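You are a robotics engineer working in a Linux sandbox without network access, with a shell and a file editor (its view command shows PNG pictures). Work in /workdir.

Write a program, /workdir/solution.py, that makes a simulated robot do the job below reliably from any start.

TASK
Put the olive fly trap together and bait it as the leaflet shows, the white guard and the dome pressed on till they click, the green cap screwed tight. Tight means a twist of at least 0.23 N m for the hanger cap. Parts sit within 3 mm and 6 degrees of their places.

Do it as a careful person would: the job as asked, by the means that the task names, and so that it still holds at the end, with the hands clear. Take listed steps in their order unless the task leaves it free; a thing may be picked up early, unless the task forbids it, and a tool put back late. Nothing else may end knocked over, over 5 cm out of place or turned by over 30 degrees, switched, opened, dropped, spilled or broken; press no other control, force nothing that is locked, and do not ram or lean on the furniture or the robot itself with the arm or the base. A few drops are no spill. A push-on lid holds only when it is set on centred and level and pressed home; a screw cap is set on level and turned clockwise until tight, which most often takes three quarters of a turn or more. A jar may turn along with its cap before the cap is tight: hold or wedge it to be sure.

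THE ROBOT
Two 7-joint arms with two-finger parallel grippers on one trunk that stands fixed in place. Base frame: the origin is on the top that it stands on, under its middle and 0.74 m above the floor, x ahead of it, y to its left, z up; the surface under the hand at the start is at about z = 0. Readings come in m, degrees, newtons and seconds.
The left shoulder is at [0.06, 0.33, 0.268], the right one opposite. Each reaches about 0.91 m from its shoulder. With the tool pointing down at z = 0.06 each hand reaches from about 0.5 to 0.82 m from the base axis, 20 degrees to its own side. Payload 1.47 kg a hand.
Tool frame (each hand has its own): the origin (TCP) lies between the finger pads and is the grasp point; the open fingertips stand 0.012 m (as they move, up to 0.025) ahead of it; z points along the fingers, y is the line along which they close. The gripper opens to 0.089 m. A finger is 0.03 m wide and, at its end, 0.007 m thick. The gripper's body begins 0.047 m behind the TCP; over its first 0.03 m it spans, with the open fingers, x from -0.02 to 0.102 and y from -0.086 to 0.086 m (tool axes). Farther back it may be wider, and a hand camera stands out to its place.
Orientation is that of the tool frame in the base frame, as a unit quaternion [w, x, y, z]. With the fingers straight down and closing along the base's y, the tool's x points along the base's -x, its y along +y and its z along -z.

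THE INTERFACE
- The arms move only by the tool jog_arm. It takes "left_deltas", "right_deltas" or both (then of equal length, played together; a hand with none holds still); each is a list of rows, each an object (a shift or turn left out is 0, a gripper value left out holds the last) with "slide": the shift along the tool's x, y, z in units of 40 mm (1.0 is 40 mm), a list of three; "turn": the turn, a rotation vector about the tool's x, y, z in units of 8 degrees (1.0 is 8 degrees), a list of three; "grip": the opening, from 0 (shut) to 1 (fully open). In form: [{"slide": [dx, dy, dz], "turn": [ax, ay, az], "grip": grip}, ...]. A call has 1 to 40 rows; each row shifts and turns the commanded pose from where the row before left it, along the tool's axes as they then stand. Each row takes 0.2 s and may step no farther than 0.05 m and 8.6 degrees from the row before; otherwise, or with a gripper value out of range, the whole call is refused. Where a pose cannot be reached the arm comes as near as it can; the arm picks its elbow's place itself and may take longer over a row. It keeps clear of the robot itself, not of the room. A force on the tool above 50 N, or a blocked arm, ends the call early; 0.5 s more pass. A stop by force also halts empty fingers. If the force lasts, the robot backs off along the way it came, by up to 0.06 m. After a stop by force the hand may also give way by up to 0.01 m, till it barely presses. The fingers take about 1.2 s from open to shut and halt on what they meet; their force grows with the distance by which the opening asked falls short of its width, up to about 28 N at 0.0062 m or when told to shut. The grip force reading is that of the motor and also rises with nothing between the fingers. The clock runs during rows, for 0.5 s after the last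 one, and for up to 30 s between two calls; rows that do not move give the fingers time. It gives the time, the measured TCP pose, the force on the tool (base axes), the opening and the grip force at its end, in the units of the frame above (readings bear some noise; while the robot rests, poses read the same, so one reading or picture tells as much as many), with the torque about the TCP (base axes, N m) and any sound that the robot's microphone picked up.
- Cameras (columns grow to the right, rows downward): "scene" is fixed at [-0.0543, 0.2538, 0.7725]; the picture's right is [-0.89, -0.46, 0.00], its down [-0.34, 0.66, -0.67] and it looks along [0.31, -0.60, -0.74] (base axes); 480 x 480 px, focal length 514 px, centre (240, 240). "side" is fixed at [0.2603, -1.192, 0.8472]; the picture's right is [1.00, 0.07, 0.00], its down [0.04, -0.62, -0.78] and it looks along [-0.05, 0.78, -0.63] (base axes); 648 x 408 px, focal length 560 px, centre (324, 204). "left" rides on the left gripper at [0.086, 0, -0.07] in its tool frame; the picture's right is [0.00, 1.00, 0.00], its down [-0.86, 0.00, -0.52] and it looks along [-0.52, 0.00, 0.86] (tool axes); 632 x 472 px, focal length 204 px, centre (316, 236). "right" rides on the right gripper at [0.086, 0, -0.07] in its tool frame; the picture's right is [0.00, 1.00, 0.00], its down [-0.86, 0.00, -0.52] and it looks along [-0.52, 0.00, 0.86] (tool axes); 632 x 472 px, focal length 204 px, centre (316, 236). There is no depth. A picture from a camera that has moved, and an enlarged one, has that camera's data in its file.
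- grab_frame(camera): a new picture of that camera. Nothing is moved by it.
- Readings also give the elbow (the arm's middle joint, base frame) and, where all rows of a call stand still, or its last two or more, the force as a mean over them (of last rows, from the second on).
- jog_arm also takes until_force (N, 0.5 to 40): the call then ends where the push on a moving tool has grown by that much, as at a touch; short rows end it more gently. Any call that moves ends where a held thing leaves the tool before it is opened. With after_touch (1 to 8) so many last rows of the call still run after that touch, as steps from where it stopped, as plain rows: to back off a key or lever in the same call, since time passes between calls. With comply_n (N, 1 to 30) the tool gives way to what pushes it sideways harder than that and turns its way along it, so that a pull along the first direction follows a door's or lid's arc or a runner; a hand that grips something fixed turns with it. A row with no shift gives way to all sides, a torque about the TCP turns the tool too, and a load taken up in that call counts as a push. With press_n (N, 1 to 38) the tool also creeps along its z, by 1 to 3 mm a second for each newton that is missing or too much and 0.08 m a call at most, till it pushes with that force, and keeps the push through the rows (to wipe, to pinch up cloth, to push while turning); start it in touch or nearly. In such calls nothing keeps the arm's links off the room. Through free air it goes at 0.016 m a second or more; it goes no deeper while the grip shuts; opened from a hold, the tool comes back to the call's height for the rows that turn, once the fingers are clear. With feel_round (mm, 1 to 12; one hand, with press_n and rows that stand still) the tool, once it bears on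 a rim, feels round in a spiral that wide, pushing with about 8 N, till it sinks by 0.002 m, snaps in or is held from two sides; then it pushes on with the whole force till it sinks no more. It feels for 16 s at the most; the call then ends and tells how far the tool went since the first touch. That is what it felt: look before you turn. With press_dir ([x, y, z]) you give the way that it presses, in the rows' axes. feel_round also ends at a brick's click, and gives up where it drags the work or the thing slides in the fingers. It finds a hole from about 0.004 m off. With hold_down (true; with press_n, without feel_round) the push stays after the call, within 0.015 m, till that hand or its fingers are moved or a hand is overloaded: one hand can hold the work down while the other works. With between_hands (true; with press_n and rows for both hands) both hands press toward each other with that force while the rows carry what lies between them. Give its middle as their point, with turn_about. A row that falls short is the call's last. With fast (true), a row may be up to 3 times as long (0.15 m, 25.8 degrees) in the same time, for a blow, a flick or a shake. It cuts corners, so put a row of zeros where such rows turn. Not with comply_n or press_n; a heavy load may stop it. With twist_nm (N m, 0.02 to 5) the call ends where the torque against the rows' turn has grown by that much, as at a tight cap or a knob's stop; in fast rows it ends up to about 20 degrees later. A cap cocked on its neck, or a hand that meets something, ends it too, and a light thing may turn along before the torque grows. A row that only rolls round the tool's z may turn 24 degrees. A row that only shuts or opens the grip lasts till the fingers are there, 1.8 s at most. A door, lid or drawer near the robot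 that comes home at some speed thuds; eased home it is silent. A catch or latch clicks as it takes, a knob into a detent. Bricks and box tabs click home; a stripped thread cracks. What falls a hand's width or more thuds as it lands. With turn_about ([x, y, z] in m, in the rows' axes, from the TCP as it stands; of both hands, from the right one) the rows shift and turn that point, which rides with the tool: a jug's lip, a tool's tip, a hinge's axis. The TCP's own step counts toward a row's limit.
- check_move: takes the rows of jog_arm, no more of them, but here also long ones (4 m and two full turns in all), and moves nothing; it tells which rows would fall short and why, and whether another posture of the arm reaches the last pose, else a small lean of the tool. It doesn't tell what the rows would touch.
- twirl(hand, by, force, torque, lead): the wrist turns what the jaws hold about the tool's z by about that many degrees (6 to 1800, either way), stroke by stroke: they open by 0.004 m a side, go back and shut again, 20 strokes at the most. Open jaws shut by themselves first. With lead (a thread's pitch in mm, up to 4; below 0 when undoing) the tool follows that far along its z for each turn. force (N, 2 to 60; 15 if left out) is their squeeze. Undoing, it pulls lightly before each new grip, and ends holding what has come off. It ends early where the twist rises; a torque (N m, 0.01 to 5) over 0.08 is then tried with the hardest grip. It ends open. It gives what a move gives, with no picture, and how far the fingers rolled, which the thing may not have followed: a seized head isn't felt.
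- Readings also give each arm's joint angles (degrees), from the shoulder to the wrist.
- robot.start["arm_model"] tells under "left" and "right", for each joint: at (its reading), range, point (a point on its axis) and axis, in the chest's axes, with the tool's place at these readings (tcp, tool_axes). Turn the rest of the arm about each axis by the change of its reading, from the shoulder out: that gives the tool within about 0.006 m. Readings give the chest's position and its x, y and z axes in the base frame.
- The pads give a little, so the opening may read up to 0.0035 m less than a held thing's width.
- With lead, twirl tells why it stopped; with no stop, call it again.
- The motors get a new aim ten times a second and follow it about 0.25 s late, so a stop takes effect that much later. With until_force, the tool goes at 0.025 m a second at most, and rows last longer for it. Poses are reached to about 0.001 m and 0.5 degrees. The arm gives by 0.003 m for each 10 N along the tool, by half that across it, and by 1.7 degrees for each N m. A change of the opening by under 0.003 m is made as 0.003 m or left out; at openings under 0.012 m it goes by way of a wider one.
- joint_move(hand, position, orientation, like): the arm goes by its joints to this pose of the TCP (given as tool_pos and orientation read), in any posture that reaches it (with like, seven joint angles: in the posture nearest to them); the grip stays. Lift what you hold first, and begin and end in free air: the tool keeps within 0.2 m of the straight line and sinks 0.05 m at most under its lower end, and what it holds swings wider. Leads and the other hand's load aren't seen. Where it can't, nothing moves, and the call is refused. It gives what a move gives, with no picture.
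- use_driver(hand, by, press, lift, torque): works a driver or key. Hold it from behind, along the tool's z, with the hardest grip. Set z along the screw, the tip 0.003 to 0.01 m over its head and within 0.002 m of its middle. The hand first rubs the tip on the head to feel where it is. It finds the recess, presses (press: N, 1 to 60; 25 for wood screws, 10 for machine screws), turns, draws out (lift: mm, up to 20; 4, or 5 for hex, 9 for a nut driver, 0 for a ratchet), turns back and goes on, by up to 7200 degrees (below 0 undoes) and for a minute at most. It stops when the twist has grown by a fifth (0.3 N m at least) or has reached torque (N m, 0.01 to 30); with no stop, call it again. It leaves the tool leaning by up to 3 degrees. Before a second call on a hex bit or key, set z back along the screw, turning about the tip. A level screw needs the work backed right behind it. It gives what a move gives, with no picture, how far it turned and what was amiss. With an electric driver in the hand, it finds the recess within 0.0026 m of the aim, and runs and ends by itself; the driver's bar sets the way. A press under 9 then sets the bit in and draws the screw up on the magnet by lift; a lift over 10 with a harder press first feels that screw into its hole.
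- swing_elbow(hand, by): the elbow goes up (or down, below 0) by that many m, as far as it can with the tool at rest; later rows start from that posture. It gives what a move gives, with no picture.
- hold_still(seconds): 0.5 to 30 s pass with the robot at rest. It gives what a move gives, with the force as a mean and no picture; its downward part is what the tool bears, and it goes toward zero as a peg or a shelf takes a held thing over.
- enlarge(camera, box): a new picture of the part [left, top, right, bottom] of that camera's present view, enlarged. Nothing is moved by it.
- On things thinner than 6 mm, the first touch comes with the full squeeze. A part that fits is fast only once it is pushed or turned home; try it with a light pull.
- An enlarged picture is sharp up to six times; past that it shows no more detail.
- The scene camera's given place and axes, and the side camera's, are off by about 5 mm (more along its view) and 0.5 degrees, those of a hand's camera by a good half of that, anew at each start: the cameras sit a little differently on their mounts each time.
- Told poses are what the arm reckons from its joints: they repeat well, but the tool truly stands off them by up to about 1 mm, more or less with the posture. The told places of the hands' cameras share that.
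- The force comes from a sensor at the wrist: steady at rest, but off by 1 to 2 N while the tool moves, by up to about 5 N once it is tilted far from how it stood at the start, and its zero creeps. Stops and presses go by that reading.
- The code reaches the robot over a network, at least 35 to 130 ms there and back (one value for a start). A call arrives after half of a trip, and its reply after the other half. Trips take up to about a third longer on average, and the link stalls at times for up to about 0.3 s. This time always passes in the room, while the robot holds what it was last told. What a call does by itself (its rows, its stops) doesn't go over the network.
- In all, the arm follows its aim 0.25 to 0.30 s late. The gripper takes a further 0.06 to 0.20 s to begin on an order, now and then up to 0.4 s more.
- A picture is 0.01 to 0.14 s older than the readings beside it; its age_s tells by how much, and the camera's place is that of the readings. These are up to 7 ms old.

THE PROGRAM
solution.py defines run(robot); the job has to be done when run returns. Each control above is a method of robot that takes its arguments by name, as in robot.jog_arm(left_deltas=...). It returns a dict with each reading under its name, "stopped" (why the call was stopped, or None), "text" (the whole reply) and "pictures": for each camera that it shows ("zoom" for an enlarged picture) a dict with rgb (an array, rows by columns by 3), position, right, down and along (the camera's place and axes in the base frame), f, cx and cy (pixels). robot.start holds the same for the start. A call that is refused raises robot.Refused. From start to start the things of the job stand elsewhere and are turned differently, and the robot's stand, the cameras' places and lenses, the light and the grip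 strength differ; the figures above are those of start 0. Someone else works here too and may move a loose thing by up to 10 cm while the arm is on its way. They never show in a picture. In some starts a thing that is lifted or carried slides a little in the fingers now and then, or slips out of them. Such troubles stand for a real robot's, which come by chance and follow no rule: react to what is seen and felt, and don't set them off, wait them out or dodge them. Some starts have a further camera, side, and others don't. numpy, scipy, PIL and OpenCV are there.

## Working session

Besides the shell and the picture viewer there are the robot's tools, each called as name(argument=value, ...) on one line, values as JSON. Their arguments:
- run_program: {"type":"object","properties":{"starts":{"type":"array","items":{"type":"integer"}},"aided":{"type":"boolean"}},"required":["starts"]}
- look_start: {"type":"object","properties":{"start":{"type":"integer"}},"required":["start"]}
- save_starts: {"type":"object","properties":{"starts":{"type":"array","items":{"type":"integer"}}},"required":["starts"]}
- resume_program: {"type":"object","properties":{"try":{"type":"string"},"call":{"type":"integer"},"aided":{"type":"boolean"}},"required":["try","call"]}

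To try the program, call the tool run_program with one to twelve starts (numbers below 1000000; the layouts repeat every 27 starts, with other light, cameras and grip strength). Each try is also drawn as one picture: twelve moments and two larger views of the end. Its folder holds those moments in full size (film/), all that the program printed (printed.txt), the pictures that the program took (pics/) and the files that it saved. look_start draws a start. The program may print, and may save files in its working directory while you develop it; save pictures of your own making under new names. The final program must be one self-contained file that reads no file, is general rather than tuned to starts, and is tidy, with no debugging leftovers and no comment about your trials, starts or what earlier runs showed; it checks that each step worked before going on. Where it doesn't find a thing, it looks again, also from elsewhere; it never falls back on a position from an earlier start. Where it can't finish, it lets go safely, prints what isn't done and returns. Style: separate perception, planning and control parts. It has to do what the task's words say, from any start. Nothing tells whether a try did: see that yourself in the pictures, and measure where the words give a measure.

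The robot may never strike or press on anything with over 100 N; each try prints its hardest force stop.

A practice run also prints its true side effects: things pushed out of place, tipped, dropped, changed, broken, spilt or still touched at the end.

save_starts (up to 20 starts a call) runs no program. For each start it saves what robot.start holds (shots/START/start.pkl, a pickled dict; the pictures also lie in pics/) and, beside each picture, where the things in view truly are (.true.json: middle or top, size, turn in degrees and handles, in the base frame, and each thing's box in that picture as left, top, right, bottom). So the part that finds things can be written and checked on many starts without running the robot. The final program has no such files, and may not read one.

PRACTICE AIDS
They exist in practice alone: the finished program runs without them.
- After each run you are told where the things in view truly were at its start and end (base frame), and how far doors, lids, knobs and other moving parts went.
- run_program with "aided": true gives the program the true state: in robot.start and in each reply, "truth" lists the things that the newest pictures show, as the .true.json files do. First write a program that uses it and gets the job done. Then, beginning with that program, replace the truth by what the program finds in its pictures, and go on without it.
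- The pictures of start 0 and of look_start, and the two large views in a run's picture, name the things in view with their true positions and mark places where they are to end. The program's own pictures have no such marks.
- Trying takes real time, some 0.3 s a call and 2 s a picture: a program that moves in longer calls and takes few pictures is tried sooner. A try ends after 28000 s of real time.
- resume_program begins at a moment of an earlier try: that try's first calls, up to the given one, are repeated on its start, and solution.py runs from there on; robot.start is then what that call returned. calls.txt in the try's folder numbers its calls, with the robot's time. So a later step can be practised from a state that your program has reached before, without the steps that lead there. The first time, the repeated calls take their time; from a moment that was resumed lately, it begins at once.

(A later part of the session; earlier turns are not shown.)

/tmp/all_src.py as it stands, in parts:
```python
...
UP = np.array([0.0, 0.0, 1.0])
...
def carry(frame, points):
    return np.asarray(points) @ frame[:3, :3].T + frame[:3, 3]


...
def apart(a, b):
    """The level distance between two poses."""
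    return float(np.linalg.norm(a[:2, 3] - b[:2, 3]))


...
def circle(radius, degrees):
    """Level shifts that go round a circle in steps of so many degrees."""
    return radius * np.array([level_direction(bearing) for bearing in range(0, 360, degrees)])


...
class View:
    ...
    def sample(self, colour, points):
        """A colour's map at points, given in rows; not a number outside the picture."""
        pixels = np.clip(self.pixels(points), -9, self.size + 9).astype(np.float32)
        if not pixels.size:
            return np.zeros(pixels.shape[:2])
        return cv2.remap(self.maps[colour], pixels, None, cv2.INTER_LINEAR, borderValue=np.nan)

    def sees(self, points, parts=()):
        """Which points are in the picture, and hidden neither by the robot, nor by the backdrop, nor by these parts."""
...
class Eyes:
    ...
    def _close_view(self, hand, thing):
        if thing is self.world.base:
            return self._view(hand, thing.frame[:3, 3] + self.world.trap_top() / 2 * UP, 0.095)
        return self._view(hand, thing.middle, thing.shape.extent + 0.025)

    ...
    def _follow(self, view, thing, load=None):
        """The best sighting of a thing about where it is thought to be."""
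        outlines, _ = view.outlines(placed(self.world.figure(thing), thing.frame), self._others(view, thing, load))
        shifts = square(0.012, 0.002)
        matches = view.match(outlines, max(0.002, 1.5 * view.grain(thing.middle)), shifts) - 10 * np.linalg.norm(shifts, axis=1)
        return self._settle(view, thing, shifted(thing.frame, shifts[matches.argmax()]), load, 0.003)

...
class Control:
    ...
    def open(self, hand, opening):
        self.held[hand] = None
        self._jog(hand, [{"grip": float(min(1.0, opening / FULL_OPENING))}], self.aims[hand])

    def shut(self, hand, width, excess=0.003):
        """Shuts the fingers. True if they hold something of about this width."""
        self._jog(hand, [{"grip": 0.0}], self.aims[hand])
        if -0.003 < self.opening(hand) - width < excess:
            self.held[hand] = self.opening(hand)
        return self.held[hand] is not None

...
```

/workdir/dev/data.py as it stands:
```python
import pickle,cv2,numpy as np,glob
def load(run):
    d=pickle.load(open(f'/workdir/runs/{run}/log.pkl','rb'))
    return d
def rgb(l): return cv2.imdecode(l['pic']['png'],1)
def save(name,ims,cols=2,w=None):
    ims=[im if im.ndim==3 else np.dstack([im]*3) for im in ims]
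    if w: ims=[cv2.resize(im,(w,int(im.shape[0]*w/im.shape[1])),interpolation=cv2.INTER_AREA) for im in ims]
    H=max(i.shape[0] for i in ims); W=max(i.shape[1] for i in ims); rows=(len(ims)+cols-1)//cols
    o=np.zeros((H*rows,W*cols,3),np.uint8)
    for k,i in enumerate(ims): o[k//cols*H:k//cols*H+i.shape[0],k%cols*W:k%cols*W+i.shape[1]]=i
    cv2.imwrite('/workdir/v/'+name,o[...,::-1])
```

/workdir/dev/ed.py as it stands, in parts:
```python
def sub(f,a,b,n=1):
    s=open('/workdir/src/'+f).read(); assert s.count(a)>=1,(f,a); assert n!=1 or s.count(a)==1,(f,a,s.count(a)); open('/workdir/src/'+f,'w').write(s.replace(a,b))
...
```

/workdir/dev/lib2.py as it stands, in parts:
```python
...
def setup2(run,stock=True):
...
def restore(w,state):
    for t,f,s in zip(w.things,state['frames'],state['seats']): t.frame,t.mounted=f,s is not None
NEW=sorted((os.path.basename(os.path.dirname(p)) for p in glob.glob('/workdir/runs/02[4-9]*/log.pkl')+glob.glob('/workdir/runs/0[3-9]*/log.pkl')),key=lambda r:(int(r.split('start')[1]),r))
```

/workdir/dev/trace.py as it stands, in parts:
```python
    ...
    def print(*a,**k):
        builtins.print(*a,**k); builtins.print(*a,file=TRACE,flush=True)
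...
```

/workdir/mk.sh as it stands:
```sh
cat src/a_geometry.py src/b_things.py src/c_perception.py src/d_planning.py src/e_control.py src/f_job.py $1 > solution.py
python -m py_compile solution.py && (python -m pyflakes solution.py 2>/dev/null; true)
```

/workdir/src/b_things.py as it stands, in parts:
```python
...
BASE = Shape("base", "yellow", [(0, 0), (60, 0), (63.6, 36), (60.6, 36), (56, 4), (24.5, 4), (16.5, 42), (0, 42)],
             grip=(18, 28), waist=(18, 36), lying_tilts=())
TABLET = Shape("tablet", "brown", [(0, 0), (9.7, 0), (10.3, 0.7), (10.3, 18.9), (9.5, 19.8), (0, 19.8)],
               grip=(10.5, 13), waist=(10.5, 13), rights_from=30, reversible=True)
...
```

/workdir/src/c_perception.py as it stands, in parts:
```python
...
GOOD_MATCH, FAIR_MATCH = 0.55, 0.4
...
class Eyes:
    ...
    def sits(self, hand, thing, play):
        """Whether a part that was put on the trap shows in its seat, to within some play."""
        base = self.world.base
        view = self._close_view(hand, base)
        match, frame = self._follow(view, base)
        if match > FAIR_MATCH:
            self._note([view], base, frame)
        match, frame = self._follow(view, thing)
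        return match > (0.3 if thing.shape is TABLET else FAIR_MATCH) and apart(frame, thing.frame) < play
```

```bash
cd /workdir && cat src/f_job.py
```

```text
# ======================================================================================
# The job
# ======================================================================================

TRIES = 16
TIGHT, TIGHT_ENOUGH = 0.33, 0.27  # N m
TRAP_WEIGHT = 1.6  # N
NUDGES = [(0, 0), (0, 0), (0.8, 0), (-0.8, 0), (0, 0.8), (0, -0.8), (1.6, 0), (-1.6, 0)]


class Step:
    """The mounting of one part.

    The heights are those of the part's lower end over the table: where it meets what takes it (entry), where
    the hand aims to leave it (aim), the highest at which it has found its way in (accept), and its last (home).
    """

    def __init__(self, thing, entry, aim, accept):
        self.thing, self.shape = thing, thing.shape
        self.entry, self.aim, self.accept, self.home = entry, aim, accept, thing.seat[2, 3]
        self.fastened = self.shape not in (GUARD, DOME, CAP)
        self.tried, self.returns = [], 0


class Job:
    """The steps of the leaflet, each checked before the next."""

    def __init__(self, robot):
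        start = robot.start
        chest = pose(start["chest position"], np.array(start["chest axes"]).T)
        arms = {hand: Arm(start["arm_model"][hand], chest) for hand in HANDS}
        self.world = world = World(np.vstack([mast_spheres(), column_spheres(arms)]))
        self.control = Control(robot)
        self.planner = Planner(arms, world)
        self.eyes = Eyes(robot, self.control, arms, world)
        self.hand = self.load = None
        self.stalls = 0  # setbacks with the present load in the hand
        self.sought = []
        self.steps = [*(Step(tablet, entry=0.010, aim=0.002, accept=0.0083) for tablet in world.tablets),
                      Step(world.guard, entry=0.042, aim=0.030, accept=0.0375),
                      Step(world.dome, entry=0.042, aim=0.027, accept=0.0345),
                      Step(world.cage, entry=0.138, aim=0.101, accept=0.112),
                      Step(world.lure, entry=0.151, aim=0.120, accept=0.135),
                      Step(world.cap, entry=0.141, aim=0.128, accept=0.1345)]

    @property
    def step(self):
        return self.steps[0]

    @property
    def tool(self):
        return self.control.tool(self.hand)

    def run(self):
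        try:
            self.retry("looking the table over", self.survey)
            while self.steps:
                self.retry(self.step.shape.name, self.mount)
                self.steps.pop(0)
        except Trouble as trouble:
            print(f"Stopped: {trouble}. Not done: {', '.join(step.shape.name for step in self.steps)}.")
        self.withdraw()
        if not self.steps:
            print("The trap is put together and baited.")

    def retry(self, name, action):
        """Repeats an action till it reports that it is done. Whatever goes wrong in it counts as a setback."""
        for _ in range(TRIES):
            try:
                if action():
                    return
            except Exception as setback:
                print(f"{name}: {setback}")
                self.regain()
        raise Trouble(f"{name} did not work out")

    def mount(self):
        """One go at the present step. False if something only got to a better place on the table."""
        step = self.step
        if step.thing.mounted:
            self.come_back()
            if step.fastened:
                return True
        elif not self.bring():
            return False
        if step.shape is CAP:
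            self.screw_tight()
        if self.load:
            self.let_go(0.0045 if step.shape is TABLET else 0.012)
        if not step.fastened:
            self.press_home()
        self.control.follow(self.hand, [at_height(self.tool, step.home + step.shape.top + 0.055)], 0.012)
        if not self.eyes.sits(self.hand, step.thing, 0.003):
            raise Setback("it does not show in its place")
        return True

    # ---- getting about ----

    def way_to(self, goal, then=(), opening=None):
        """A route to a pose that the robot can follow, as well as the poses after it; or None."""
        path = self.planner.route(self.hand, self.tool, goal, opening or self.control.opening(self.hand), self.load)
        return path if path and self.control.can_follow(self.hand, [*path, *then]) else None

    def travel(self, goal):
        """Takes a route to a pose. False if there is none."""
        path = self.way_to(goal)
        if path:
            self.control.follow(self.hand, path)
        return bool(path)

    def swing(self, goal):
        """Goes to a pose by the joints, which brings the elbow on top. False if the way is not free."""
        hand, control = self.hand, self.control
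        posture = self.planner.posture(hand, goal)
        return (self.planner.sweep_is_free(hand, control.joints(hand), posture, control.opening(hand))
                and control.take_posture(hand, goal, posture))

    def leap(self, goal):
        """Swings the empty hand to a high pose if that takes quite another posture, by way of easier poses if need be."""
        hand, control = self.hand, self.control
        posture = self.planner.posture(hand, goal)
        alike = np.abs(control.joints(hand) - posture)[:3].max() < 20
        if self.load or alike or not self.planner.sweep_is_free(hand, posture, posture, control.opening(hand)):
            return False
        self.lift_to(max(TRAVEL_HEIGHT, goal[2, 3] - 0.1))
        for way_point in (self.planner.drawn_in(hand, self.tool), self.planner.drawn_in(hand, goal)):
            if self.swing(goal):
                return True
            if not self.swing(way_point) and self.travel(way_point):
                self.swing(way_point)
        return self.swing(goal)

    def reach(self, goal):
        """Goes to a pose one way or the other. False if there is no way."""
        return self.leap(goal) or self.travel(goal)

    def rest(self):
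        if self.hand:
            goal = self.planner.lookouts(self.hand)[0]
            if not self.reach(goal):
                self.lift_to(0.33)
                if not self.control.take_posture(self.hand, goal, self.planner.posture(self.hand, goal)):
                    raise Setback("the arm finds no way back")
            self.leap(goal)
            self.hand = None

    def use(self, hand):
        """One hand works at a time, while the other rests."""
        if hand != self.hand:
            self.rest()
            self.hand = hand

    def lift_to(self, z):
        for goal in (z, (z + self.tool[2, 3]) / 2):
            if goal > self.tool[2, 3] + 0.002 and self.control.can_follow(self.hand, [at_height(self.tool, goal)]):
                self.control.rise(self.hand, goal - self.tool[2, 3])
                return

    def back_off(self, failures=0):
        """Draws the hand into free air, by another way after each failure. An empty one then goes up high."""
        hand, control = self.hand, self.control
        if self.load or failures or self.tool[2, 3] < TRAVEL_HEIGHT - 0.05:
            ways = self.planner.ways_out(hand, self.tool, control.opening(hand), self.load)[failures:]
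            goal = next((goal for goal in ways if control.can_follow(hand, [goal])), None)
            if goal is not None:
                control.follow(hand, [goal], 0.015)
        if not self.load:
            self.lift_to(max(TRAVEL_HEIGHT, self.world.trap_top() + 0.05))

    def regain(self):
        """After a setback: notes what was lost, and gets the hand into free air."""
        self.stalls += 1
        for failures in range(4) if self.hand else ():
            try:
                if self.load and self.load.thing.mounted:
                    self.let_go(0.008)
                elif self.load and not self.control.held[self.hand]:
                    self.world.lose(self.load.thing, self.tool[:3, 3])
                    self.load = None
                return self.back_off(failures)
            except Setback as setback:
                print(f"backing off: {setback}")

    def withdraw(self):
        """Puts down what is held, on a free spot or else where it is, and takes the hands clear."""
        for put_down in [self.set_down] * 2 + [self.release] * 3:
            try:
                if self.load:
                    put_down()
                return self.rest()
            except Setback as setback:
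                print(f"withdrawing: {setback}")
                self.regain()

    # ---- looking ----

    def survey(self):
        """Takes both arms to their places of rest, and from there has each look over its half of the table."""
        for self.hand in HANDS:
            self.lift_to(0.35)
        self.hand = None
        waiting = sorted(HANDS, key=lambda hand: -abs(self.control.tool(hand)[1, 3]))
        for hand in waiting * 2:
            goal = self.planner.lookouts(hand)[0]
            if hand in waiting and self.control.take_posture(hand, goal, self.planner.posture(hand, goal)):
                waiting.remove(hand)
        if waiting:
            raise Setback("the arms find no way to their places of rest")
        shots = []
        for hand in HANDS:
            self.use(hand)
            self.control.open(hand, FULL_OPENING)
            shots += [self.eyes.shoot(hand) for lookout in self.planner.lookouts(hand) if self.reach(lookout)]
        self.eyes.take_stock(shots)
        return True

    def missing(self):
        return [thing for thing in self.world.loose() if thing.frame is None and not (self.load and thing is self.load.thing)]

    def wanted(self):
        """The missing parts to look for: those that are needed now, and those that have not been looked for yet."""
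        return [thing for thing in self.missing() if thing in (self.world.base, self.step.thing) or thing not in self.sought]

    def find_missing(self):
        """Looks from one place after another till it is known where the parts are."""
        for hand in [self.hand] if self.load else sorted(HANDS, key=lambda hand: hand != self.hand):
            if self.wanted():
                self.use(hand)
                self.lift_to(0.27)
                places = [thing.last_place * [1, 1, 0] for thing in self.wanted() if thing.last_place is not None]
                near = [tool for place in places for tool in self.planner.viewpoints(hand, place, 0.27, back=0.03)[:3]]
                for lookout in near + self.planner.lookouts(hand)[::-1] + self.planner.further_lookouts(hand):
                    if self.wanted() and self.reach(lookout):
                        self.eyes.glance(hand, self.load)
        self.sought = self.missing()
        for thing in self.wanted():
            raise Setback(f"the {thing.shape.name} is nowhere to be seen")

    # ---- taking and leaving things ----

    def bring(self):
        """Takes a part and puts it on its seat. False if something only got to a better place on the table."""
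        step = self.step
        if not self.load or self.world.base in self.missing():
            self.find_missing()
        if self.world.lies_in_seat(step.thing) and not step.returns:
            self.world.mount(step.thing)
            return False
        if not self.load:
            self.take_something()
        if self.load.thing is step.thing and self.stalls < 3 and self.insert():
            self.world.mount(step.thing)
            return True
        self.set_down()
        return False

    def trap_stands_badly(self):
        """Whether the trap had better be moved before the next steps. That is easiest while the base is bare."""
        moves = sum(thing is self.world.base for thing, _ in self.step.tried)
        bare = len(self.world.trap()) == 1
        cost = max(min(self.planner.seating_costs(step.thing).values()) for step in self.steps[:1 + bare])
        return cost > (1.2 if bare else 4.0) + 2 * moves or len(self.step.tried) > 6 and not moves

    def take_something(self):
        """Picks up the step's part; or the trap, if that stands badly; or what keeps the hands from the part."""
        part = self.step.thing
        for thing in ([self.world.base] if self.trap_stands_badly() else []) + [part] + self.world.neighbours(part):
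            for grasp in self.grasps_for(thing):
                path = self.way_to_grasp(grasp)
                if path:
                    return self.pick(thing, grasp, path)
        self.world.lose(part, part.middle)
        raise Setback("no hand can take it where it is")

    def grasps_for(self, thing):
        """Grasps in the order in which to try them: first those that lead straight to the seat, last those like ones tried before."""
        step, planner = self.step, self.planner

        def ranked(grasps, count):
            before = [grasp for tried, grasp in step.tried if tried is thing]
            grasps = sorted((grasp._replace(cost=grasp.cost + 0.8 * sum(likeness(grasp, other) for other in before)) for grasp in grasps),
                            key=lambda grasp: grasp.cost)[:count]
            return sorted(grasps, key=lambda grasp: (grasp.cost // 2, grasp.hand != grasps[0].hand))

        if self.world.is_perched(thing, thing.frame) and thing.tilt < 40:
            yield from ranked(planner.slanted_grasps(thing), 12)
        if self.world.in_bowl(thing, thing.middle):
            yield from ranked(planner.bowl_grasps(thing), 12)
            return
        if thing is step.thing:
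            yield from ranked([grasp for grasp in planner.seating_grasps(thing) if grasp.cost < 3.0 + len(step.tried)], 12)
        yield from ranked(planner.staging_grasps(thing) + planner.endwise_grasps(thing), 60)

    def way_to_grasp(self, grasp):
        """Gets the hand ready, and returns its route to a pose above the grasp; None if the robot cannot carry the grasp out."""
        self.use(grasp.hand)
        entry = shifted(grasp.tool, APPROACH * grasp.way_out)
        above = at_height(entry, max(TRAVEL_HEIGHT, entry[2, 3]))
        self.leap(above)
        return self.way_to(above, [entry, grasp.tool], grasp.opening) or self.way_to(entry, [grasp.tool], grasp.opening)

    def pick(self, thing, grasp, path):
        """Comes up to a thing, looking again on the way, and grips it."""
        hand, control, was = self.hand, self.control, thing.frame
        control.open(hand, grasp.opening)
        control.follow(hand, path)
        if self.eyes.glance(hand):
            raise Setback("things are not where they were")
        self.step.tried.append((thing, grasp))
        clear = max(0.035, (thing.middle[2] + thing.shape.top / 2 + 0.04 - grasp.tool[2, 3]) / grasp.way_out[2])
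        entry, hover = (shifted(grasp.tool, length * grasp.way_out) for length in (APPROACH, min(clear, APPROACH)))
        control.follow(hand, [follow_thing(tool, was, thing) for tool in (entry, hover)])
        if self.eyes.watch(hand, thing):
            raise Setback("it is not where it was")
        control.follow(hand, [follow_thing(shifted(hover, -0.005 * grasp.way_out), was, thing)])
        if control.feel_down(hand, follow_thing(grasp.tool, was, thing), stride=0.004):
            raise Setback("the fingers met something")
        self.eyes.refine(hand, thing)
        goal = follow_thing(grasp.tool, was, thing)
        if np.linalg.norm(goal[:3, 3] - self.tool[:3, 3]) > 0.0008:
            control.follow(hand, [goal])
        askew = thing.shape is TABLET and thing.tilt > 20
        if not control.shut(hand, grasp.width, 0.008 if askew else 0.003):
            control.open(hand, max(grasp.opening, control.opening(hand) + 0.008))
            raise Setback("the fingers did not close on it as they should")
        self.load, self.stalls = Load(thing, hold_of(thing, self.tool), grasp.width), 0
        self.world.place(thing, None)
        if not control.can_follow(hand, [raised(self.tool, 0.03)]):
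            control.follow(hand, [shifted(self.tool, APPROACH * grasp.way_out)], 0.015)

    def let_go(self, spare):
        """Opens the fingers. A part that is on the trap has told by its place in the hand where the trap is."""
        load, base = self.load, self.world.base
        if load.thing.mounted:
            self.world.place(base, shifted(base.frame, (self.tool @ load.hold - load.thing.frame)[:3, 3] * [1, 1, 0]))
        self.load = None
        self.control.open(self.hand, load.width + spare)

    def review_load(self):
        self.load = self.load._replace(hold=self.eyes.hold(self.hand, self.load))

    def choose_set_down(self):
        """A pose that leaves what is held on the table, upright if that can be done, and the route to just above it."""
        load, step = self.load, self.step
        takers = HANDS
        if load.thing is step.thing and self.world.base.frame is not None:
            takers = [hand for hand, cost in self.planner.seating_costs(step.thing).items() if cost < 3]
        grasps = [grasp.tool for thing, grasp in step.tried if thing is load.thing]
        taken_at = attitude(grasps[-1])[1]
        for leans in release_leans(load.thing.shape, load.hold, taken_at):
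            righted = tilt_at(load.hold, taken_at) - tilt_at(load.hold, leans[0]) > 25
            shunned = [] if righted else [tool[:3, 3] for tool in grasps]
            for _, tool in self.planner.set_downs(self.hand, load, self.tool, leans, shunned, takers)[2 * self.stalls:90:3]:
                path = self.way_to(raised(tool, 0.015), [tool])
                if path:
                    return tool, path
        raise Setback("there is no spot to put it down on")

    def set_down(self):
        """Leaves what is held on a free spot of the table."""
        tool, path = self.choose_set_down()
        self.control.follow(self.hand, path)
        planned = self.load.hold
        self.review_load()
        swing = Rotation.from_matrix(self.load.hold[:3, :3] @ planned[:3, :3].T).as_rotvec(degrees=True)[1]
        if abs(swing) > 20:
            raise Setback("it has swung between the fingers")
        if abs(swing) > 2:
            yaw, lean = attitude(tool)
            self.control.follow(self.hand, [pose(self.tool[:3, 3], tool_axes(yaw, np.clip(lean + swing, *LEAN_RANGE)))])
        self.release()

    def release(self):
        """Lowers what is held till it touches, lets go of it and backs off."""
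        thing = self.load.thing
        lowest = self.planner.headroom(self.tool[None], self.planner.body(self.load.width, self.load))[0]
        self.control.feel_down(self.hand, raised(self.tool, -lowest - 0.012))
        self.world.place(thing, thing.shape.settled(self.tool @ self.load.hold))
        self.let_go(0.012)
        self.back_off()

    # ---- putting things together ----

    def line_up(self):
        """Brings what is held over its seat, and returns the pose that would seat it; None if that cannot be done."""
        hand, step, planner = self.hand, self.step, self.planner
        above = self.world.trap_top() + 0.012 - step.home
        for _ in range(4):
            placings = [tool for _, tool in planner.placings(hand, self.load)[:8]]
            tool = next((tool for tool in placings if self.way_to(raised(tool, above), [tool])), None)
            if tool is None:
                return None
            stops = planner.beside(hand, self.load, raised(tool, above)) if step.shape is DOME else [raised(tool, above)]
            if not any(map(self.reach, stops)):
                return None
            self.review_load()
            if not self.eyes.watch(hand, self.world.base, self.load):
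                yaw = attitude(tool)[0]
                tool = min((tool for _, tool in planner.placings(hand, self.load)),
                           key=lambda tool: abs(wrap(attitude(tool)[0] - yaw)), default=None)
                if tool is not None:
                    self.control.follow(hand, [raised(tool, above)], 0.012)
                return tool
            if self.world.base.frame is None:
                break
        raise Setback("the trap is not where it was")

    def insert(self):
        """Lowers what is held into its seat, feeling for the way in. False if that does not work the way it is held.

        A cap with which the trap comes up has caught its thread, and is in as well.
        """
        hand, step, control = self.hand, self.step, self.control
        for nudge in NUDGES:
            tool = self.line_up()
            if tool is None:
                return False
            tool, weight = shifted(tool, tool[:3, :2] @ nudge * [0.001, 0.001, 0]), control.weigh(hand)
            for height, stride in ((step.entry + 0.006, 0.004), (step.entry + 0.002, 0.002), (step.aim, 0.002)):
                if control.feel_down(hand, raised(tool, height - step.home), stride=stride):
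                    break
            if not self.is_in():
                control.bear(hand, 5)
            if self.is_in():
                return True
            control.rise(hand, 0.012)
            if step.shape is CAP and control.weigh(hand) - weight > TRAP_WEIGHT / 2:
                return control.feel_down(hand, tool)
        return False

    def is_in(self):
        return (self.tool @ self.load.hold)[2, 3] < self.step.accept

    def come_back(self):
        """Returns to the trap after a setback, from another side each time, and makes sure that the part is still on it."""
        step, world = self.step, self.world
        self.find_missing()
        costs = self.planner.seating_costs(step.thing)
        self.use(min(HANDS, key=lambda hand: costs[hand]))
        self.control.open(self.hand, 0.065)
        step.returns += 1
        lookouts = self.planner.viewpoints(self.hand, world.base.frame[:3, 3], world.trap_top() + 0.08)
        if not any(map(self.reach, lookouts[step.returns % 3:] + lookouts)):
            raise Setback("there is no way back to the trap")
        if self.eyes.watch(self.hand, world.base):
            raise Setback("the trap is not where it was")
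        stuck = not step.fastened and step.shape is not CAP and step.returns % 3 == 0
        if stuck or not self.eyes.sits(self.hand, step.thing, 0.003 if step.fastened else 0.008):
            step.thing.mounted, step.fastened = False, step.shape not in (GUARD, DOME, CAP)
            self.eyes.watch(self.hand, step.thing)
            raise Setback("it has to be put on again")

    def press_home(self):
        """Presses the part on the trap down with the fingertips, till it clicks."""
        hand, step, opening = self.hand, self.step, 0.025
        top = step.home + step.shape.height + fingertip_reach(opening)
        goal = pose([*step.thing.frame[:2, 3], top], tool_axes(attitude(self.tool)[0]))
        self.control.follow(hand, [at_height(self.tool, top + 0.014)], 0.012)
        self.control.open(hand, opening)
        self.control.follow(hand, [raised(goal, 0.01)])
        if not self.control.feel_down(hand, raised(goal, -0.004), force=3) or self.tool[2, 3] > top + 0.006:
            raise Setback("it does not lie ready to be pressed")
        step.fastened = self.control.press_till_click(hand)
        if not step.fastened:
            raise Setback("it did not click")

    def grip_cap(self, z):
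        """Grips the cap on the trap anew, turned back as far as there is room, with the TCP at this height."""
        hand, cap, width = self.hand, self.step.thing, 2 * CAP.grip_radius
        if self.load:
            self.let_go(0.011)
        goal = pose([*cap.frame[:2, 3], z], tool_axes(attitude(self.tool)[0]))
        self.control.follow(hand, [at_height(goal, max(z, self.tool[2, 3]) + 0.006)])
        self.control.roll(hand, self.planner.roll_range(hand, goal, self.control.joints(hand))[0] - 0.01, 22)
        self.control.feel_down(hand, pose(goal[:3, 3], tool_axes(attitude(self.tool)[0])), stride=0.004)
        if not self.control.shut(hand, width):
            self.control.open(hand, width + 0.012)
            raise Setback("the cap is not between the fingers")
        self.load = Load(cap, pose([0, 0, self.tool[2, 3] - self.step.home], tool_axes(0)), width)

    def screw_tight(self):
        """Runs the cap down its thread, then tightens it with the palm on its loop, which keeps the trap from turning along."""
        hand, step, control = self.hand, self.step, self.control
        for _ in range(8):
            stroke = self.planner.roll_range(hand, self.tool, control.joints(hand))[1] if self.load else 0.0
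            if stroke > 10 and control.roll(hand, stroke, 16, press_n=11, twist_nm=0.11):
                break
            self.grip_cap(step.home + CAP.grip_height + 0.003 + fingertip_reach(2 * CAP.grip_radius))
        palm_on_loop = step.home + CAP.top - PALM_DEPTH
        for force in (30, 36, 36):
            self.grip_cap(palm_on_loop + 0.001)
            control.bear(hand, force)
            slack, twists = control.twist(hand), []
            while len(twists) < 2 or len(twists) < 10 and min(twists[-2:]) < TIGHT:
                control.bear(hand, force, 5.0)
                twists.append(control.twist(hand) - max(slack, 0.0))
            step.fastened = np.mean(twists[-2:]) > TIGHT_ENOUGH and self.tool[2, 3] < palm_on_loop + 0.002
            if step.fastened:
                print(f"The cap took a twist of {np.mean(twists[-2:]):.2f} N m.")
                return
        raise Setback("it is not down and tight")


def run(robot):
    Job(robot).run()
```

```bash
cd /workdir && diff -r src_049 src; cat dev/trace.py; cat dev/lib2.py; ls runs | tail -30; cat s5.py
```

```text
diff -r src_049/b_things.py src/b_things.py
101c101
<              grip=(17.5, 34), waist=(17.5, 38), lying_tilts=())
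---
>              grip=(18, 28), waist=(18, 36), lying_tilts=())
diff -r src_049/d_planning.py src/d_planning.py
15c15
< SELF_MARGIN = 0.02
---
> SELF_MARGIN, FOOT_MARGIN = 0.02, 0.007
103c103,104
<             self._robot[hand] = np.vstack([mast_spheres(), shunned + [0, 0, 0, SELF_MARGIN]])
---
>             shunned[:, 3] += np.where(shunned[:, 2] > 0, SELF_MARGIN, FOOT_MARGIN)
>             self._robot[hand] = np.vstack([mast_spheres(), shunned])
265,266d265
<         elif thing is self.world.base:
<             attitudes = [(yaw, lean) for yaw in YAWS for lean in (-10, 0, 10)]
268c267
<             attitudes = [(yaw, lean) for yaw in YAWS for lean in (-50, -35, -20, 0, 20, 30, 40)]
---
>             attitudes = list(product(YAWS, (-50, -35, -20, 0, 10, 20, 30, 40)))


import pickle
LOG=[]; TRACE=open('trace.txt','w')
def _trace():
    import time,inspect,builtins
    global print
    def print(*a,**k):
        builtins.print(*a,**k); builtins.print(*a,file=TRACE,flush=True)
    def tr(*a): builtins.print(*a,file=TRACE,flush=True)
    def stack(n=3): return '<'.join([f.function for f in inspect.stack(0)[2:10] if f.function not in('rise','take_posture','swing','_jog','follow','retry','<lambda>','run','wrapper','<module>','travel','reach','_view','_close_view','<listcomp>')][:n])
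    note=Control._note
    def _note(self,hand,reading,aim=None,feeling=False):
        self.reading=reading
        T=self.tool(hand); y,l=attitude(T); q=reading[hand+'_joint angles']
        tr('  %6.1f %s %-28s p%s y%4.0f l%3.0f w%.1f F%s Tz%.2f q3 %.0f q6 %.0f q7 %.0f %s %s'%(reading['time'],hand[0],stack(),(T[:3,3]*1000).round(1).tolist(),y,l,reading[hand+'_width']*1000,reading[hand+'_force'],reading[hand+'_ft_torque'][2],q[2],q[5],q[6],(reading.get('stopped') or '')[:90],{k:str(v)[:100] for k,v in reading.items() if k=='heard' or 'reach' in k} or ''))
        return note(self,hand,reading,aim,feeling)
    Control._note=_note
    cf=Control.can_follow
    def can_follow(self,hand,path):
        real=self.robot.check_move; got=[]
        class P:
            Refused=self.robot.Refused
            def check_move(s,**kw):
                r=real(**kw); got.append(r['text']); return r
        robot=self.robot; self.robot=P()
        try: ok=cf(self,hand,path)
        finally: self.robot=robot
        if not ok: tr('   CANNOT',hand,path[-1][:3,3].round(3),np.round(attitude(path[-1])),(got or ['refused'])[0][:230].replace('\n',' '))
        return ok
    Control.can_follow=can_follow
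    def state(w): return dict(frames=[None if t.frame is None else t.frame.copy() for t in w.things],seats=[t.seat if t.mounted else None for t in w.things])
    shoot=Eyes.shoot
    def shoot2(s,hand,point=None,radius=None):
        shot=shoot(s,hand,point,radius); p=dict(shot.picture); p['png']=cv2.imencode('.jpg',p.pop('rgb'),[1,97])[1]
        LOG.append(dict(tag='survey',hand=hand,pic=p,time=s.control.reading['time'],tools={h:s.control.tool(h) for h in HANDS},openings={h:s.control.opening(h) for h in HANDS},joints={h:s.control.joints(h) for h in HANDS},**state(s.world)))
        return shot
    Eyes.shoot=shoot2
    def wrap_eye(name):
        f=getattr(Eyes,name)
        def wrapper(s,*a):
            n=len(LOG); before=state(s.world); r=f(s,*a); w=s.world
            th=next((x for x in a if isinstance(x,Thing)),None); ld=next((x for x in a if isinstance(x,Load)),None)
            if len(LOG)>n: LOG[n].update(tag=name,thing=th and w.things.index(th),load=ld and (w.things.index(ld.thing),ld.hold,ld.width),result=r,after=state(w))
            ch=[]
            for t,b in zip(w.things,before['frames']):
                if t.mounted or (b is None and t.frame is None): continue
                if t.frame is None: ch.append(t.shape.name+' LOST')
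                elif b is None: ch.append('%s at %s tilt %.0f h %.0f'%(t.shape.name,(t.middle*1000).round().tolist(),t.tilt,heading(t.frame[:3,2 if t.tilt>20 else 0])))
                elif b is not t.frame and np.abs(b-t.frame).max()>1e-6: ch.append('%s %s turn %.0f'%(t.shape.name,((t.middle-carry(b,t.shape.middle))*1000).round(1).tolist(),np.degrees(Rotation.from_matrix(b[:3,:3].T@t.frame[:3,:3]).magnitude())))
            if name=='hold': r2='same' if r is ld.hold else 'CHANGED %s lean %.0f'%(((carry(r,ld.thing.shape.middle)-carry(ld.hold,ld.thing.shape.middle))*1000).round(1).tolist(),upright_lean(r)-upright_lean(ld.hold))
            else: r2=r
            tr('     #%d %s %s -> %s  %s'%(n,name,(th or (ld and ld.thing)).shape.name if th or ld else '',r2,'; '.join(ch)))
            if name=='take_stock': STOCK.update(colours=s.table_colours,mounts=s.mounts,leaflet=w.leaflet_front,boxes=w.box_front,after=state(w))
            return r
        setattr(Eyes,name,wrapper)
    for name in('glance','watch','refine','hold','sits','take_stock'): wrap_eye(name)
    def guard(name):
        f=getattr(Job,name)
        def wrapper(s,*a):
            try: return f(s,*a)
            except Setback: raise
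            except Exception:
                import traceback; print('BUG',traceback.format_exc()); raise
        setattr(Job,name,wrapper)
    guard('mount'); guard('survey')
STOCK={}
_trace()
def run(robot):
    import time; t=time.time()
    try: Job(robot).run()
    finally:
        pickle.dump(dict(log=LOG,stock=STOCK,start={k:v for k,v in robot.start.items() if k!='pictures'}),open('log.pkl','wb')); print('real',round(time.time()-t),'cpu',round(time.process_time()),'pictures',len(LOG))
exec(open('/workdir/dev/lib.py').read())
import json
def truth_of(start):
    out={}
    for f in glob.glob(f'/workdir/shots/{start%27}/pics/*.true.json'):
        for t in json.load(open(f))['things']: out[(t['name'],tuple(np.round(t['centre'],2)))]=t
    return list(out.values())
def setup2(run,stock=True):
    d=load(run); arms=arms_of(d['start']); c=FakeControl(); c.l=d['log'][0]; w=World(np.vstack([mast_spheres(),column_spheres(arms)]))
    class R(FakeRobot):
        def __init__(s,c,d): s.c=c; s.start={'pictures':{h:picture(next(l for l in d['log'] if l['hand']==h)) for h in HANDS}}
    e=Eyes(R(c,d),c,arms,w); shots=[]
    for l in d['log']:
        if l['tag']!='survey': break
        c.l=l; shots.append(e.shoot(l['hand']))
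    if stock: e.take_stock(shots)
    else: S=d['stock']; e.table_colours,e.mounts,w.leaflet_front,w.box_front=S['colours'],S['mounts'],S['leaflet'],S['boxes']
    return d,c,w,e,shots,arms
def restore(w,state):
    for t,f,s in zip(w.things,state['frames'],state['seats']): t.frame,t.mounted=f,s is not None
NEW=sorted((os.path.basename(os.path.dirname(p)) for p in glob.glob('/workdir/runs/02[4-9]*/log.pkl')+glob.glob('/workdir/runs/0[3-9]*/log.pkl')),key=lambda r:(int(r.split('start')[1]),r))
032_start32
033_start32
034_start32
035_start32
036_start32
037_start32
038_start32
039_start32
040_start32
041_start32
042_start32
043_start32
044_start32
045_start32
046_start32
047_start32
048_start32
049_start34
049_start55
049_start56
049_start57
049_start58
049_start59
049_start60
049_start61
049_start62
049_start63
049_start64
049_start65
050_start56
import sys,glob,re
for f in sorted(glob.glob(f'runs/{sys.argv[1]}*/trace.txt'),key=lambda f:int(re.search(r'start(\d+)',f)[1])):
    L=open(f).read().split('\n'); print('==',f.split('/')[1],end=' ')
    q3=[abs(float(m[1])) for l in L if (m:=re.search(r'q3 (-?\d+)',l))][8:]; q6=[float(m[1]) for l in L if (m:=re.search(r'q6 (-?\d+)',l))]
    print('max q3 %.0f min q6 %.0f'%(max(q3),min(q6)),'CANNOT',sum('CANNOT' in l for l in L),'picks',sum('shut<pick' in l for l in L),'nudges',sum(re.search(r' [lr] insert<bring',l) is not None for l in L),'presses',sum('press_till_click' in l for l in L),'regrips',sum('shut<grip_cap' in l for l in L))
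    for l in L:
        if 'CHANGED' in l or 'LOST' in l or 'BUG' in l or ('-> False' in l and 'sits' in l) or (l and l[0]!=' ' and not l.startswith(('The','real'))): print('   ',re.sub(' +',' ',l)[:150])
        elif '-> True' in l and 'sits' not in l: print('   ',re.sub(' +',' ',l)[:150])
```

```bash
cd /workdir && cat dev/lib.py && cat > x1.py <<'E'
exec(open('dev/lib2.py').read())
for run in NEW:
    if int(run[:3]) not in (25,28,29,49): continue
    try: d,c,w,e,shots,arms=setup2(run,False)
    except Exception as x: print(run,x); continue
    out=[]
    for i,l in enumerate(d['log']):
        if l['tag']=='sits' and l['thing']>=6:
            c.l=l; restore(w,l['after']); t=w.things[l['thing']]
            v=e._close_view(l['hand'],w.base)
            m,f=e._follow(v,t)
            def top(frame):
                disc=np.vstack([circle(r,20) for r in (0.003,0.007)])+TABLET.height*UP
                p=carry(frame,disc); s=v.sees(p)
                return np.nanmean(v.sample('brown',p[None])[0][s]), s.mean()
            o='%d: m%.2f d%.1f top %.2f(%.1f)'%(i,m,apart(f,t.frame)*1000,*top(t.frame))
            if not w.things[7].mounted: o+=' empty %.2f(%.1f)'%top(w.base.frame@w.things[7].seat)
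            out.append(o)
    print(run,' | '.join(out))
E
python x1.py 2>&1 | grep -v Warn | tail -60
```

```text
import sys,os,glob,pickle,time
sys.path.insert(0,'/workdir/dev')
from data import *
src=''.join(open(f'/workdir/src/{n}.py').read() for n in ('a_geometry','b_things','c_perception','d_planning','e_control','f_job') if os.path.exists(f'/workdir/src/{n}.py'))
open('/tmp/all_src.py','w').write(src)
exec(compile(src,'/tmp/all_src.py','exec'))
RUNS=sorted((os.path.basename(os.path.dirname(p)) for p in glob.glob('/workdir/runs/02[13]*/log.pkl')),key=lambda r:int(r.split('start')[1]))
SHAPES={'fly trap base':BASE,'bait tablet':TABLET,'bee guard':GUARD,'trap dome':DOME,'lure cage':CAGE,'scent lure':LURE,'hanger cap':CAP}
def true_frame(t):
    shape=SHAPES[t['name']]; c=np.array(t['centre'],float)
    if t['tilt']<8: return pose([c[0],c[1],t['foot_top_z'][0]],turn(UP,t['yaw']))
    a=level_direction(t['yaw'])
    return shape.resting(c-a*(0.011 if shape is CAP else 0),a)
def picture(l): return dict(l['pic'],rgb=rgb(l))
def arms_of(start):
    chest=pose(start["chest position"],np.array(start["chest axes"]).T)
    return {hand:Arm(start["arm_model"][hand],chest) for hand in HANDS}
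def greys(d):
    rng=np.random.default_rng(0); grey={}
    for l in d['log']:
        if l['tag']!='survey': continue
        p=l['pic']; im=rgb(l); R=np.column_stack([p['right'],p['down'],p['along']])
        X=np.column_stack([rng.uniform(.15,.42,3000),rng.uniform(-.4,.4,3000),np.zeros(3000)]); q=(X-p['position'])@R
        uv=np.column_stack([p['cx']+p['f']*q[:,0]/q[:,2],p['cy']+p['f']*q[:,1]/q[:,2]])
        ok=(q[:,2]>0)&(uv[:,0]>0)&(uv[:,0]<631)&(uv[:,1]>0)&(uv[:,1]<260)
        grey.setdefault(l['hand'],[]).append(im[uv[ok,1].astype(int),uv[ok,0].astype(int)])
    return {h:np.median(np.vstack(v),0) for h,v in grey.items()}
def draw(view,im,outlines,col=(255,0,255),r=1):
    for o in outlines:
        for p in view.pixels(o.points): cv2.circle(im,tuple((p*16).round().astype(int).tolist()),r*12,col,-1,cv2.LINE_AA,4)
    return im
def label(im,text,y=24):
    cv2.putText(im,text,(5,y),0,.7,(0,0,0),4); cv2.putText(im,text,(5,y),0,.7,(255,255,0),2); return im
class FakeControl:
    def __init__(s): s.l=None
    def tool(s,h): return s.l['tools'][h]
    def opening(s,h): return s.l['openings'][h]
    def joints(s,h): return s.l['joints'][h]
class FakeRobot:
    def __init__(s,c,d):
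        s.c=c; s.start={'pictures':{h:picture(next(l for l in d['log'] if l['hand']==h and l['tag']=='survey')) for h in HANDS}}
    def grab_frame(s,camera): return {'pictures':{camera:picture(s.c.l)}}
    def enlarge(s,camera,box): return {'pictures':{'zoom':picture(s.c.l)}}
def setup(run,stock=True):
    d=load(run); arms=arms_of(d['start']); c=FakeControl(); c.l=d['log'][0]; w=World(); e=Eyes(FakeRobot(c,d),c,arms,w)
    shots=[]
    for l in d['log']:
        if l['tag']=='survey': c.l=l; shots.append(e.shoot(l['hand']))
    f=f'/tmp/stock_{run}.pkl'
    if stock or not os.path.exists(f):
        e.take_stock(shots); pickle.dump((e.table_colours,e.mounts,w.leaflet_front,w.box_front),open(f,'wb'))
    else: e.table_colours,e.mounts,w.leaflet_front,w.box_front=pickle.load(open(f,'rb'))
    return d,c,w,e,shots
def compare(th,truth):
    c=[t for t in truth if SHAPES.get(t['name']) is th.shape]
    if not c: return 'not in truth' if th.frame is not None else None
    if th.frame is None: return 'MISSING'
    mid=carry(th.frame,[0,0,th.shape.top/2]); t=min(c,key=lambda t:np.linalg.norm(t['centre']-mid))
    s='%.1f'%(np.linalg.norm((t['centre']-mid)[:2])*1000)
    if min(abs(th.tilt-t['tilt']),abs(180-th.tilt-t['tilt']))>20: s+=' TILT(%d/%d)'%(th.tilt,t['tilt'])
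    elif th.shape is BASE: s+=' y%.1f'%wrap(heading(th.frame[:3,0])-t['yaw'],180)
    elif th.shape is CAP and t['tilt']>45: s+=' h%.0f'%wrap(heading(th.frame[:3,2])-t['yaw'])
    return s
025_start2 14: m0.76 d2.4 top 1.00(1.0) empty 0.00(1.0) | 22: m0.58 d0.3 top 1.00(1.0)
028_start2 11: m0.50 d0.4 top 0.99(1.0) empty 0.00(1.0) | 20: m0.79 d0.9 top 0.99(1.0)
025_start3 13: m0.66 d1.6 top 0.98(1.0) empty 0.00(1.0) | 33: m0.27 d2.0 top 0.88(1.0)
025_start4 15: m0.78 d3.1 top 0.92(1.0) empty 0.00(1.0) | 17: m0.76 d0.4 top 0.99(1.0) empty 0.03(1.0) | 23: m0.59 d1.1 top 1.00(1.0)
028_start4 13: m0.77 d0.3 top 1.00(1.0) empty 0.00(1.0) | 26: m0.54 d0.6 top 1.00(1.0)
025_start5 11: m0.71 d0.9 top 1.00(1.0) empty 0.00(1.0) | 17: m0.61 d0.3 top 1.00(1.0)
028_start5 11: m0.81 d1.5 top 1.00(1.0) empty 0.00(1.0) | 17: m0.74 d0.0 top 1.00(1.0)
025_start6 
028_start6 16: m0.54 d1.5 top 1.00(1.0) empty 0.00(1.0) | 26: m0.31 d2.8 top 0.98(1.0)
025_start7 15: m0.80 d0.3 top 1.00(1.0) empty 0.00(1.0) | 21: m0.60 d1.1 top 0.99(1.0)
025_start8 15: m0.91 d0.1 top 1.00(1.0) empty 0.00(1.0) | 21: m0.49 d1.8 top 1.00(1.0)
028_start8 15: m0.90 d0.8 top 1.00(1.0) empty 0.00(1.0) | 21: m0.48 d2.9 top 1.00(1.0)
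025_start9 
028_start9 15: m0.83 d2.4 top 0.99(1.0) empty 0.00(1.0) | 24: m0.45 d2.8 top 0.97(1.0)
025_start10 15: m0.84 d1.0 top 1.00(1.0) empty 0.00(1.0) | 32: m0.62 d0.6 top 1.00(1.0)
025_start11 15: m0.75 d4.7 top 0.83(1.0) empty 0.00(1.0) | 17: m0.50 d0.3 top 1.00(1.0) empty 0.01(1.0) | 26: m0.89 d0.8 top 1.00(1.0)
025_start12 14: m0.46 d3.0 top 1.00(1.0) empty 0.00(1.0) | 29: m0.78 d0.8 top 1.00(1.0)
028_start12 14: m0.48 d0.6 top 0.99(1.0) empty 0.00(1.0) | 20: m0.71 d0.6 top 1.00(1.0)
025_start13 39: m0.70 d1.3 top 1.00(1.0) empty 0.00(1.0)
028_start13 17: m0.82 d1.8 top 1.00(1.0) empty 0.00(1.0) | 23: m0.54 d1.1 top 1.00(1.0)
029_start28 11: m0.64 d0.6 top 1.00(1.0) empty 0.00(1.0) | 23: m0.61 d0.7 top 0.99(1.0)
029_start30 15: m0.83 d2.4 top 0.97(1.0) empty 0.00(1.0) | 21: m0.52 d2.4 top 1.00(1.0)
029_start31 11: m0.85 d1.5 top 1.00(1.0) empty 0.00(1.0) | 28: m0.77 d1.1 top 1.00(1.0)
029_start32 11: m0.55 d0.5 top 0.98(1.0) empty 0.00(1.0) | 17: m0.37 d1.3 top 0.84(1.0)
029_start33 11: m0.70 d1.9 top 1.00(1.0) empty 0.00(1.0) | 21: m0.67 d0.6 top 0.97(1.0)
029_start34 15: m0.75 d0.6 top 1.00(1.0) empty 0.00(1.0) | 21: m0.71 d0.6 top 1.00(1.0)
049_start34 15: m0.78 d1.3 top 1.00(1.0) empty 0.00(1.0) | 21: m0.81 d0.7 top 1.00(1.0)
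029_start35 15: m0.65 d2.0 top 1.00(1.0) empty 0.00(1.0) | 21: m0.75 d0.4 top 1.00(1.0)
029_start36 18: m0.80 d1.3 top 1.00(1.0) empty 0.00(1.0) | 24: m0.86 d0.9 top 1.00(1.0)
029_start37 19: m0.69 d0.6 top 1.00(1.0) empty 0.00(1.0) | 29: m0.78 d0.4 top 1.00(1.0)
029_start38 17: m0.67 d1.5 top 0.99(1.0) empty 0.00(1.0) | 26: m0.75 d0.9 top 1.00(1.0)
029_start39 11: m0.46 d1.8 top 1.00(1.0) empty 0.00(1.0) | 20: m0.66 d0.8 top 1.00(1.0)
029_start40 15: m0.71 d1.5 top 0.99(1.0) empty 0.00(1.0) | 28: m0.54 d4.3 top 0.99(1.0) | 30: m0.80 d0.3 top 1.00(1.0)
049_start55 15: m0.68 d1.1 top 0.96(1.0) empty 0.00(1.0) | 21: m0.82 d0.6 top 1.00(1.0)
049_start56 15: m0.80 d0.7 top 1.00(1.0) empty 0.00(1.0)
049_start57 11: m0.82 d0.7 top 1.00(1.0) empty 0.00(1.0) | 17: m0.55 d1.9 top 1.00(1.0)
049_start58 11: m0.79 d3.3 top 0.93(1.0) empty 0.00(1.0) | 13: m0.91 d0.9 top 1.00(1.0) empty 0.01(1.0) | 19: m0.83 d0.4 top 1.00(1.0)
049_start59 11: m0.78 d0.4 top 1.00(1.0) empty 0.00(1.0) | 17: m0.82 d0.8 top 1.00(1.0)
049_start60 15: m0.61 d0.8 top 0.96(1.0) empty 0.00(1.0) | 29: m0.42 d4.5 top 0.87(1.0) | 31: m0.43 d4.4 top 0.88(1.0) | 44: m0.31 d2.5 top 0.90(1.0)
049_start61 15: m0.72 d1.7 top 1.00(1.0) empty 0.00(1.0) | 21: m0.73 d1.5 top 1.00(1.0)
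049_start62 16: m0.75 d0.8 top 0.95(1.0) empty 0.00(1.0) | 22: m0.82 d0.8 top 1.00(1.0)
049_start63 18: m0.68 d0.8 top 1.00(1.0) empty 0.00(1.0) | 24: m0.37 d2.5 top 0.84(1.0)
049_start64 15: m0.54 d0.9 top 1.00(1.0) empty 0.00(1.0) | 25: m0.41 d4.1 top 0.94(1.0)
049_start65 15: m0.55 d2.7 top 0.96(1.0) empty 0.00(1.0) | 28: m0.58 d0.5 top 0.96(1.0)
```

```bash
cd /workdir && cat > /tmp/e.py <<'E'
exec(open('dev/ed.py').read())
sub('c_perception.py','''        match, frame = self._follow(view, thing)
        return match > (0.3 if thing.shape is TABLET else FAIR_MATCH) and apart(frame, thing.frame) < play
''','''        match, frame = self._follow(view, thing)
        if thing.shape is TABLET:  # its side is lost in the shade of the bowl, and only its top stands out
            top = carry(thing.frame, np.array([circle(0.003, 20), circle(0.007, 20)]) + TABLET.height * UP)
            return np.nan_to_num(view.sample(TABLET.colour, top)).mean() > 0.65 and apart(frame, thing.frame) < 2 * play
        return match > FAIR_MATCH and apart(frame, thing.frame) < play
''')
sub('b_things.py','grip=(18, 28), waist=(18, 36)','grip=(17.5, 28), waist=(17.5, 36)')
sub('f_job.py','''        askew = thing.shape is TABLET and thing.tilt > 20
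        if not control.shut(hand, grasp.width, 0.008 if askew else 0.003):''','''        width_varies = thing.shape is BASE or thing.shape is TABLET and thing.tilt > 20
        if not control.shut(hand, grasp.width, 0.008 if width_varies else 0.003):''')
E
python /tmp/e.py; grep -h "shut<pick" runs/049*/trace.txt | grep -o "w[0-9.]*" | sort | uniq -c | sort -k2 | awk '{printf "%s×%s ",$2,$1}'; sh mk.sh dev/trace.py
```

```text
w15.9×1 w16.0×2 w16.1×2 w16.3×3 w16.4×3 w16.5×1 w19.9×1 w20.0×1 w20.3×11 w20.4×17 w20.5×2 w25.5×1 w25.6×6 w25.9×2 w26.0×2 w26.1×1 w32.8×3 w32.9×2 w35.2×1 w35.5×1 w35.6×2 w39.1×1 w39.2×2 w39.3×1 w39.6×6 w40.0×3 w40.2×1 w41.4×1 w41.6×3 w41.9×1 w42.0×5 w42.1×3 w42.4×2 w49.9×12 w50.0×5 w50.1×1 w50.4×6 
```

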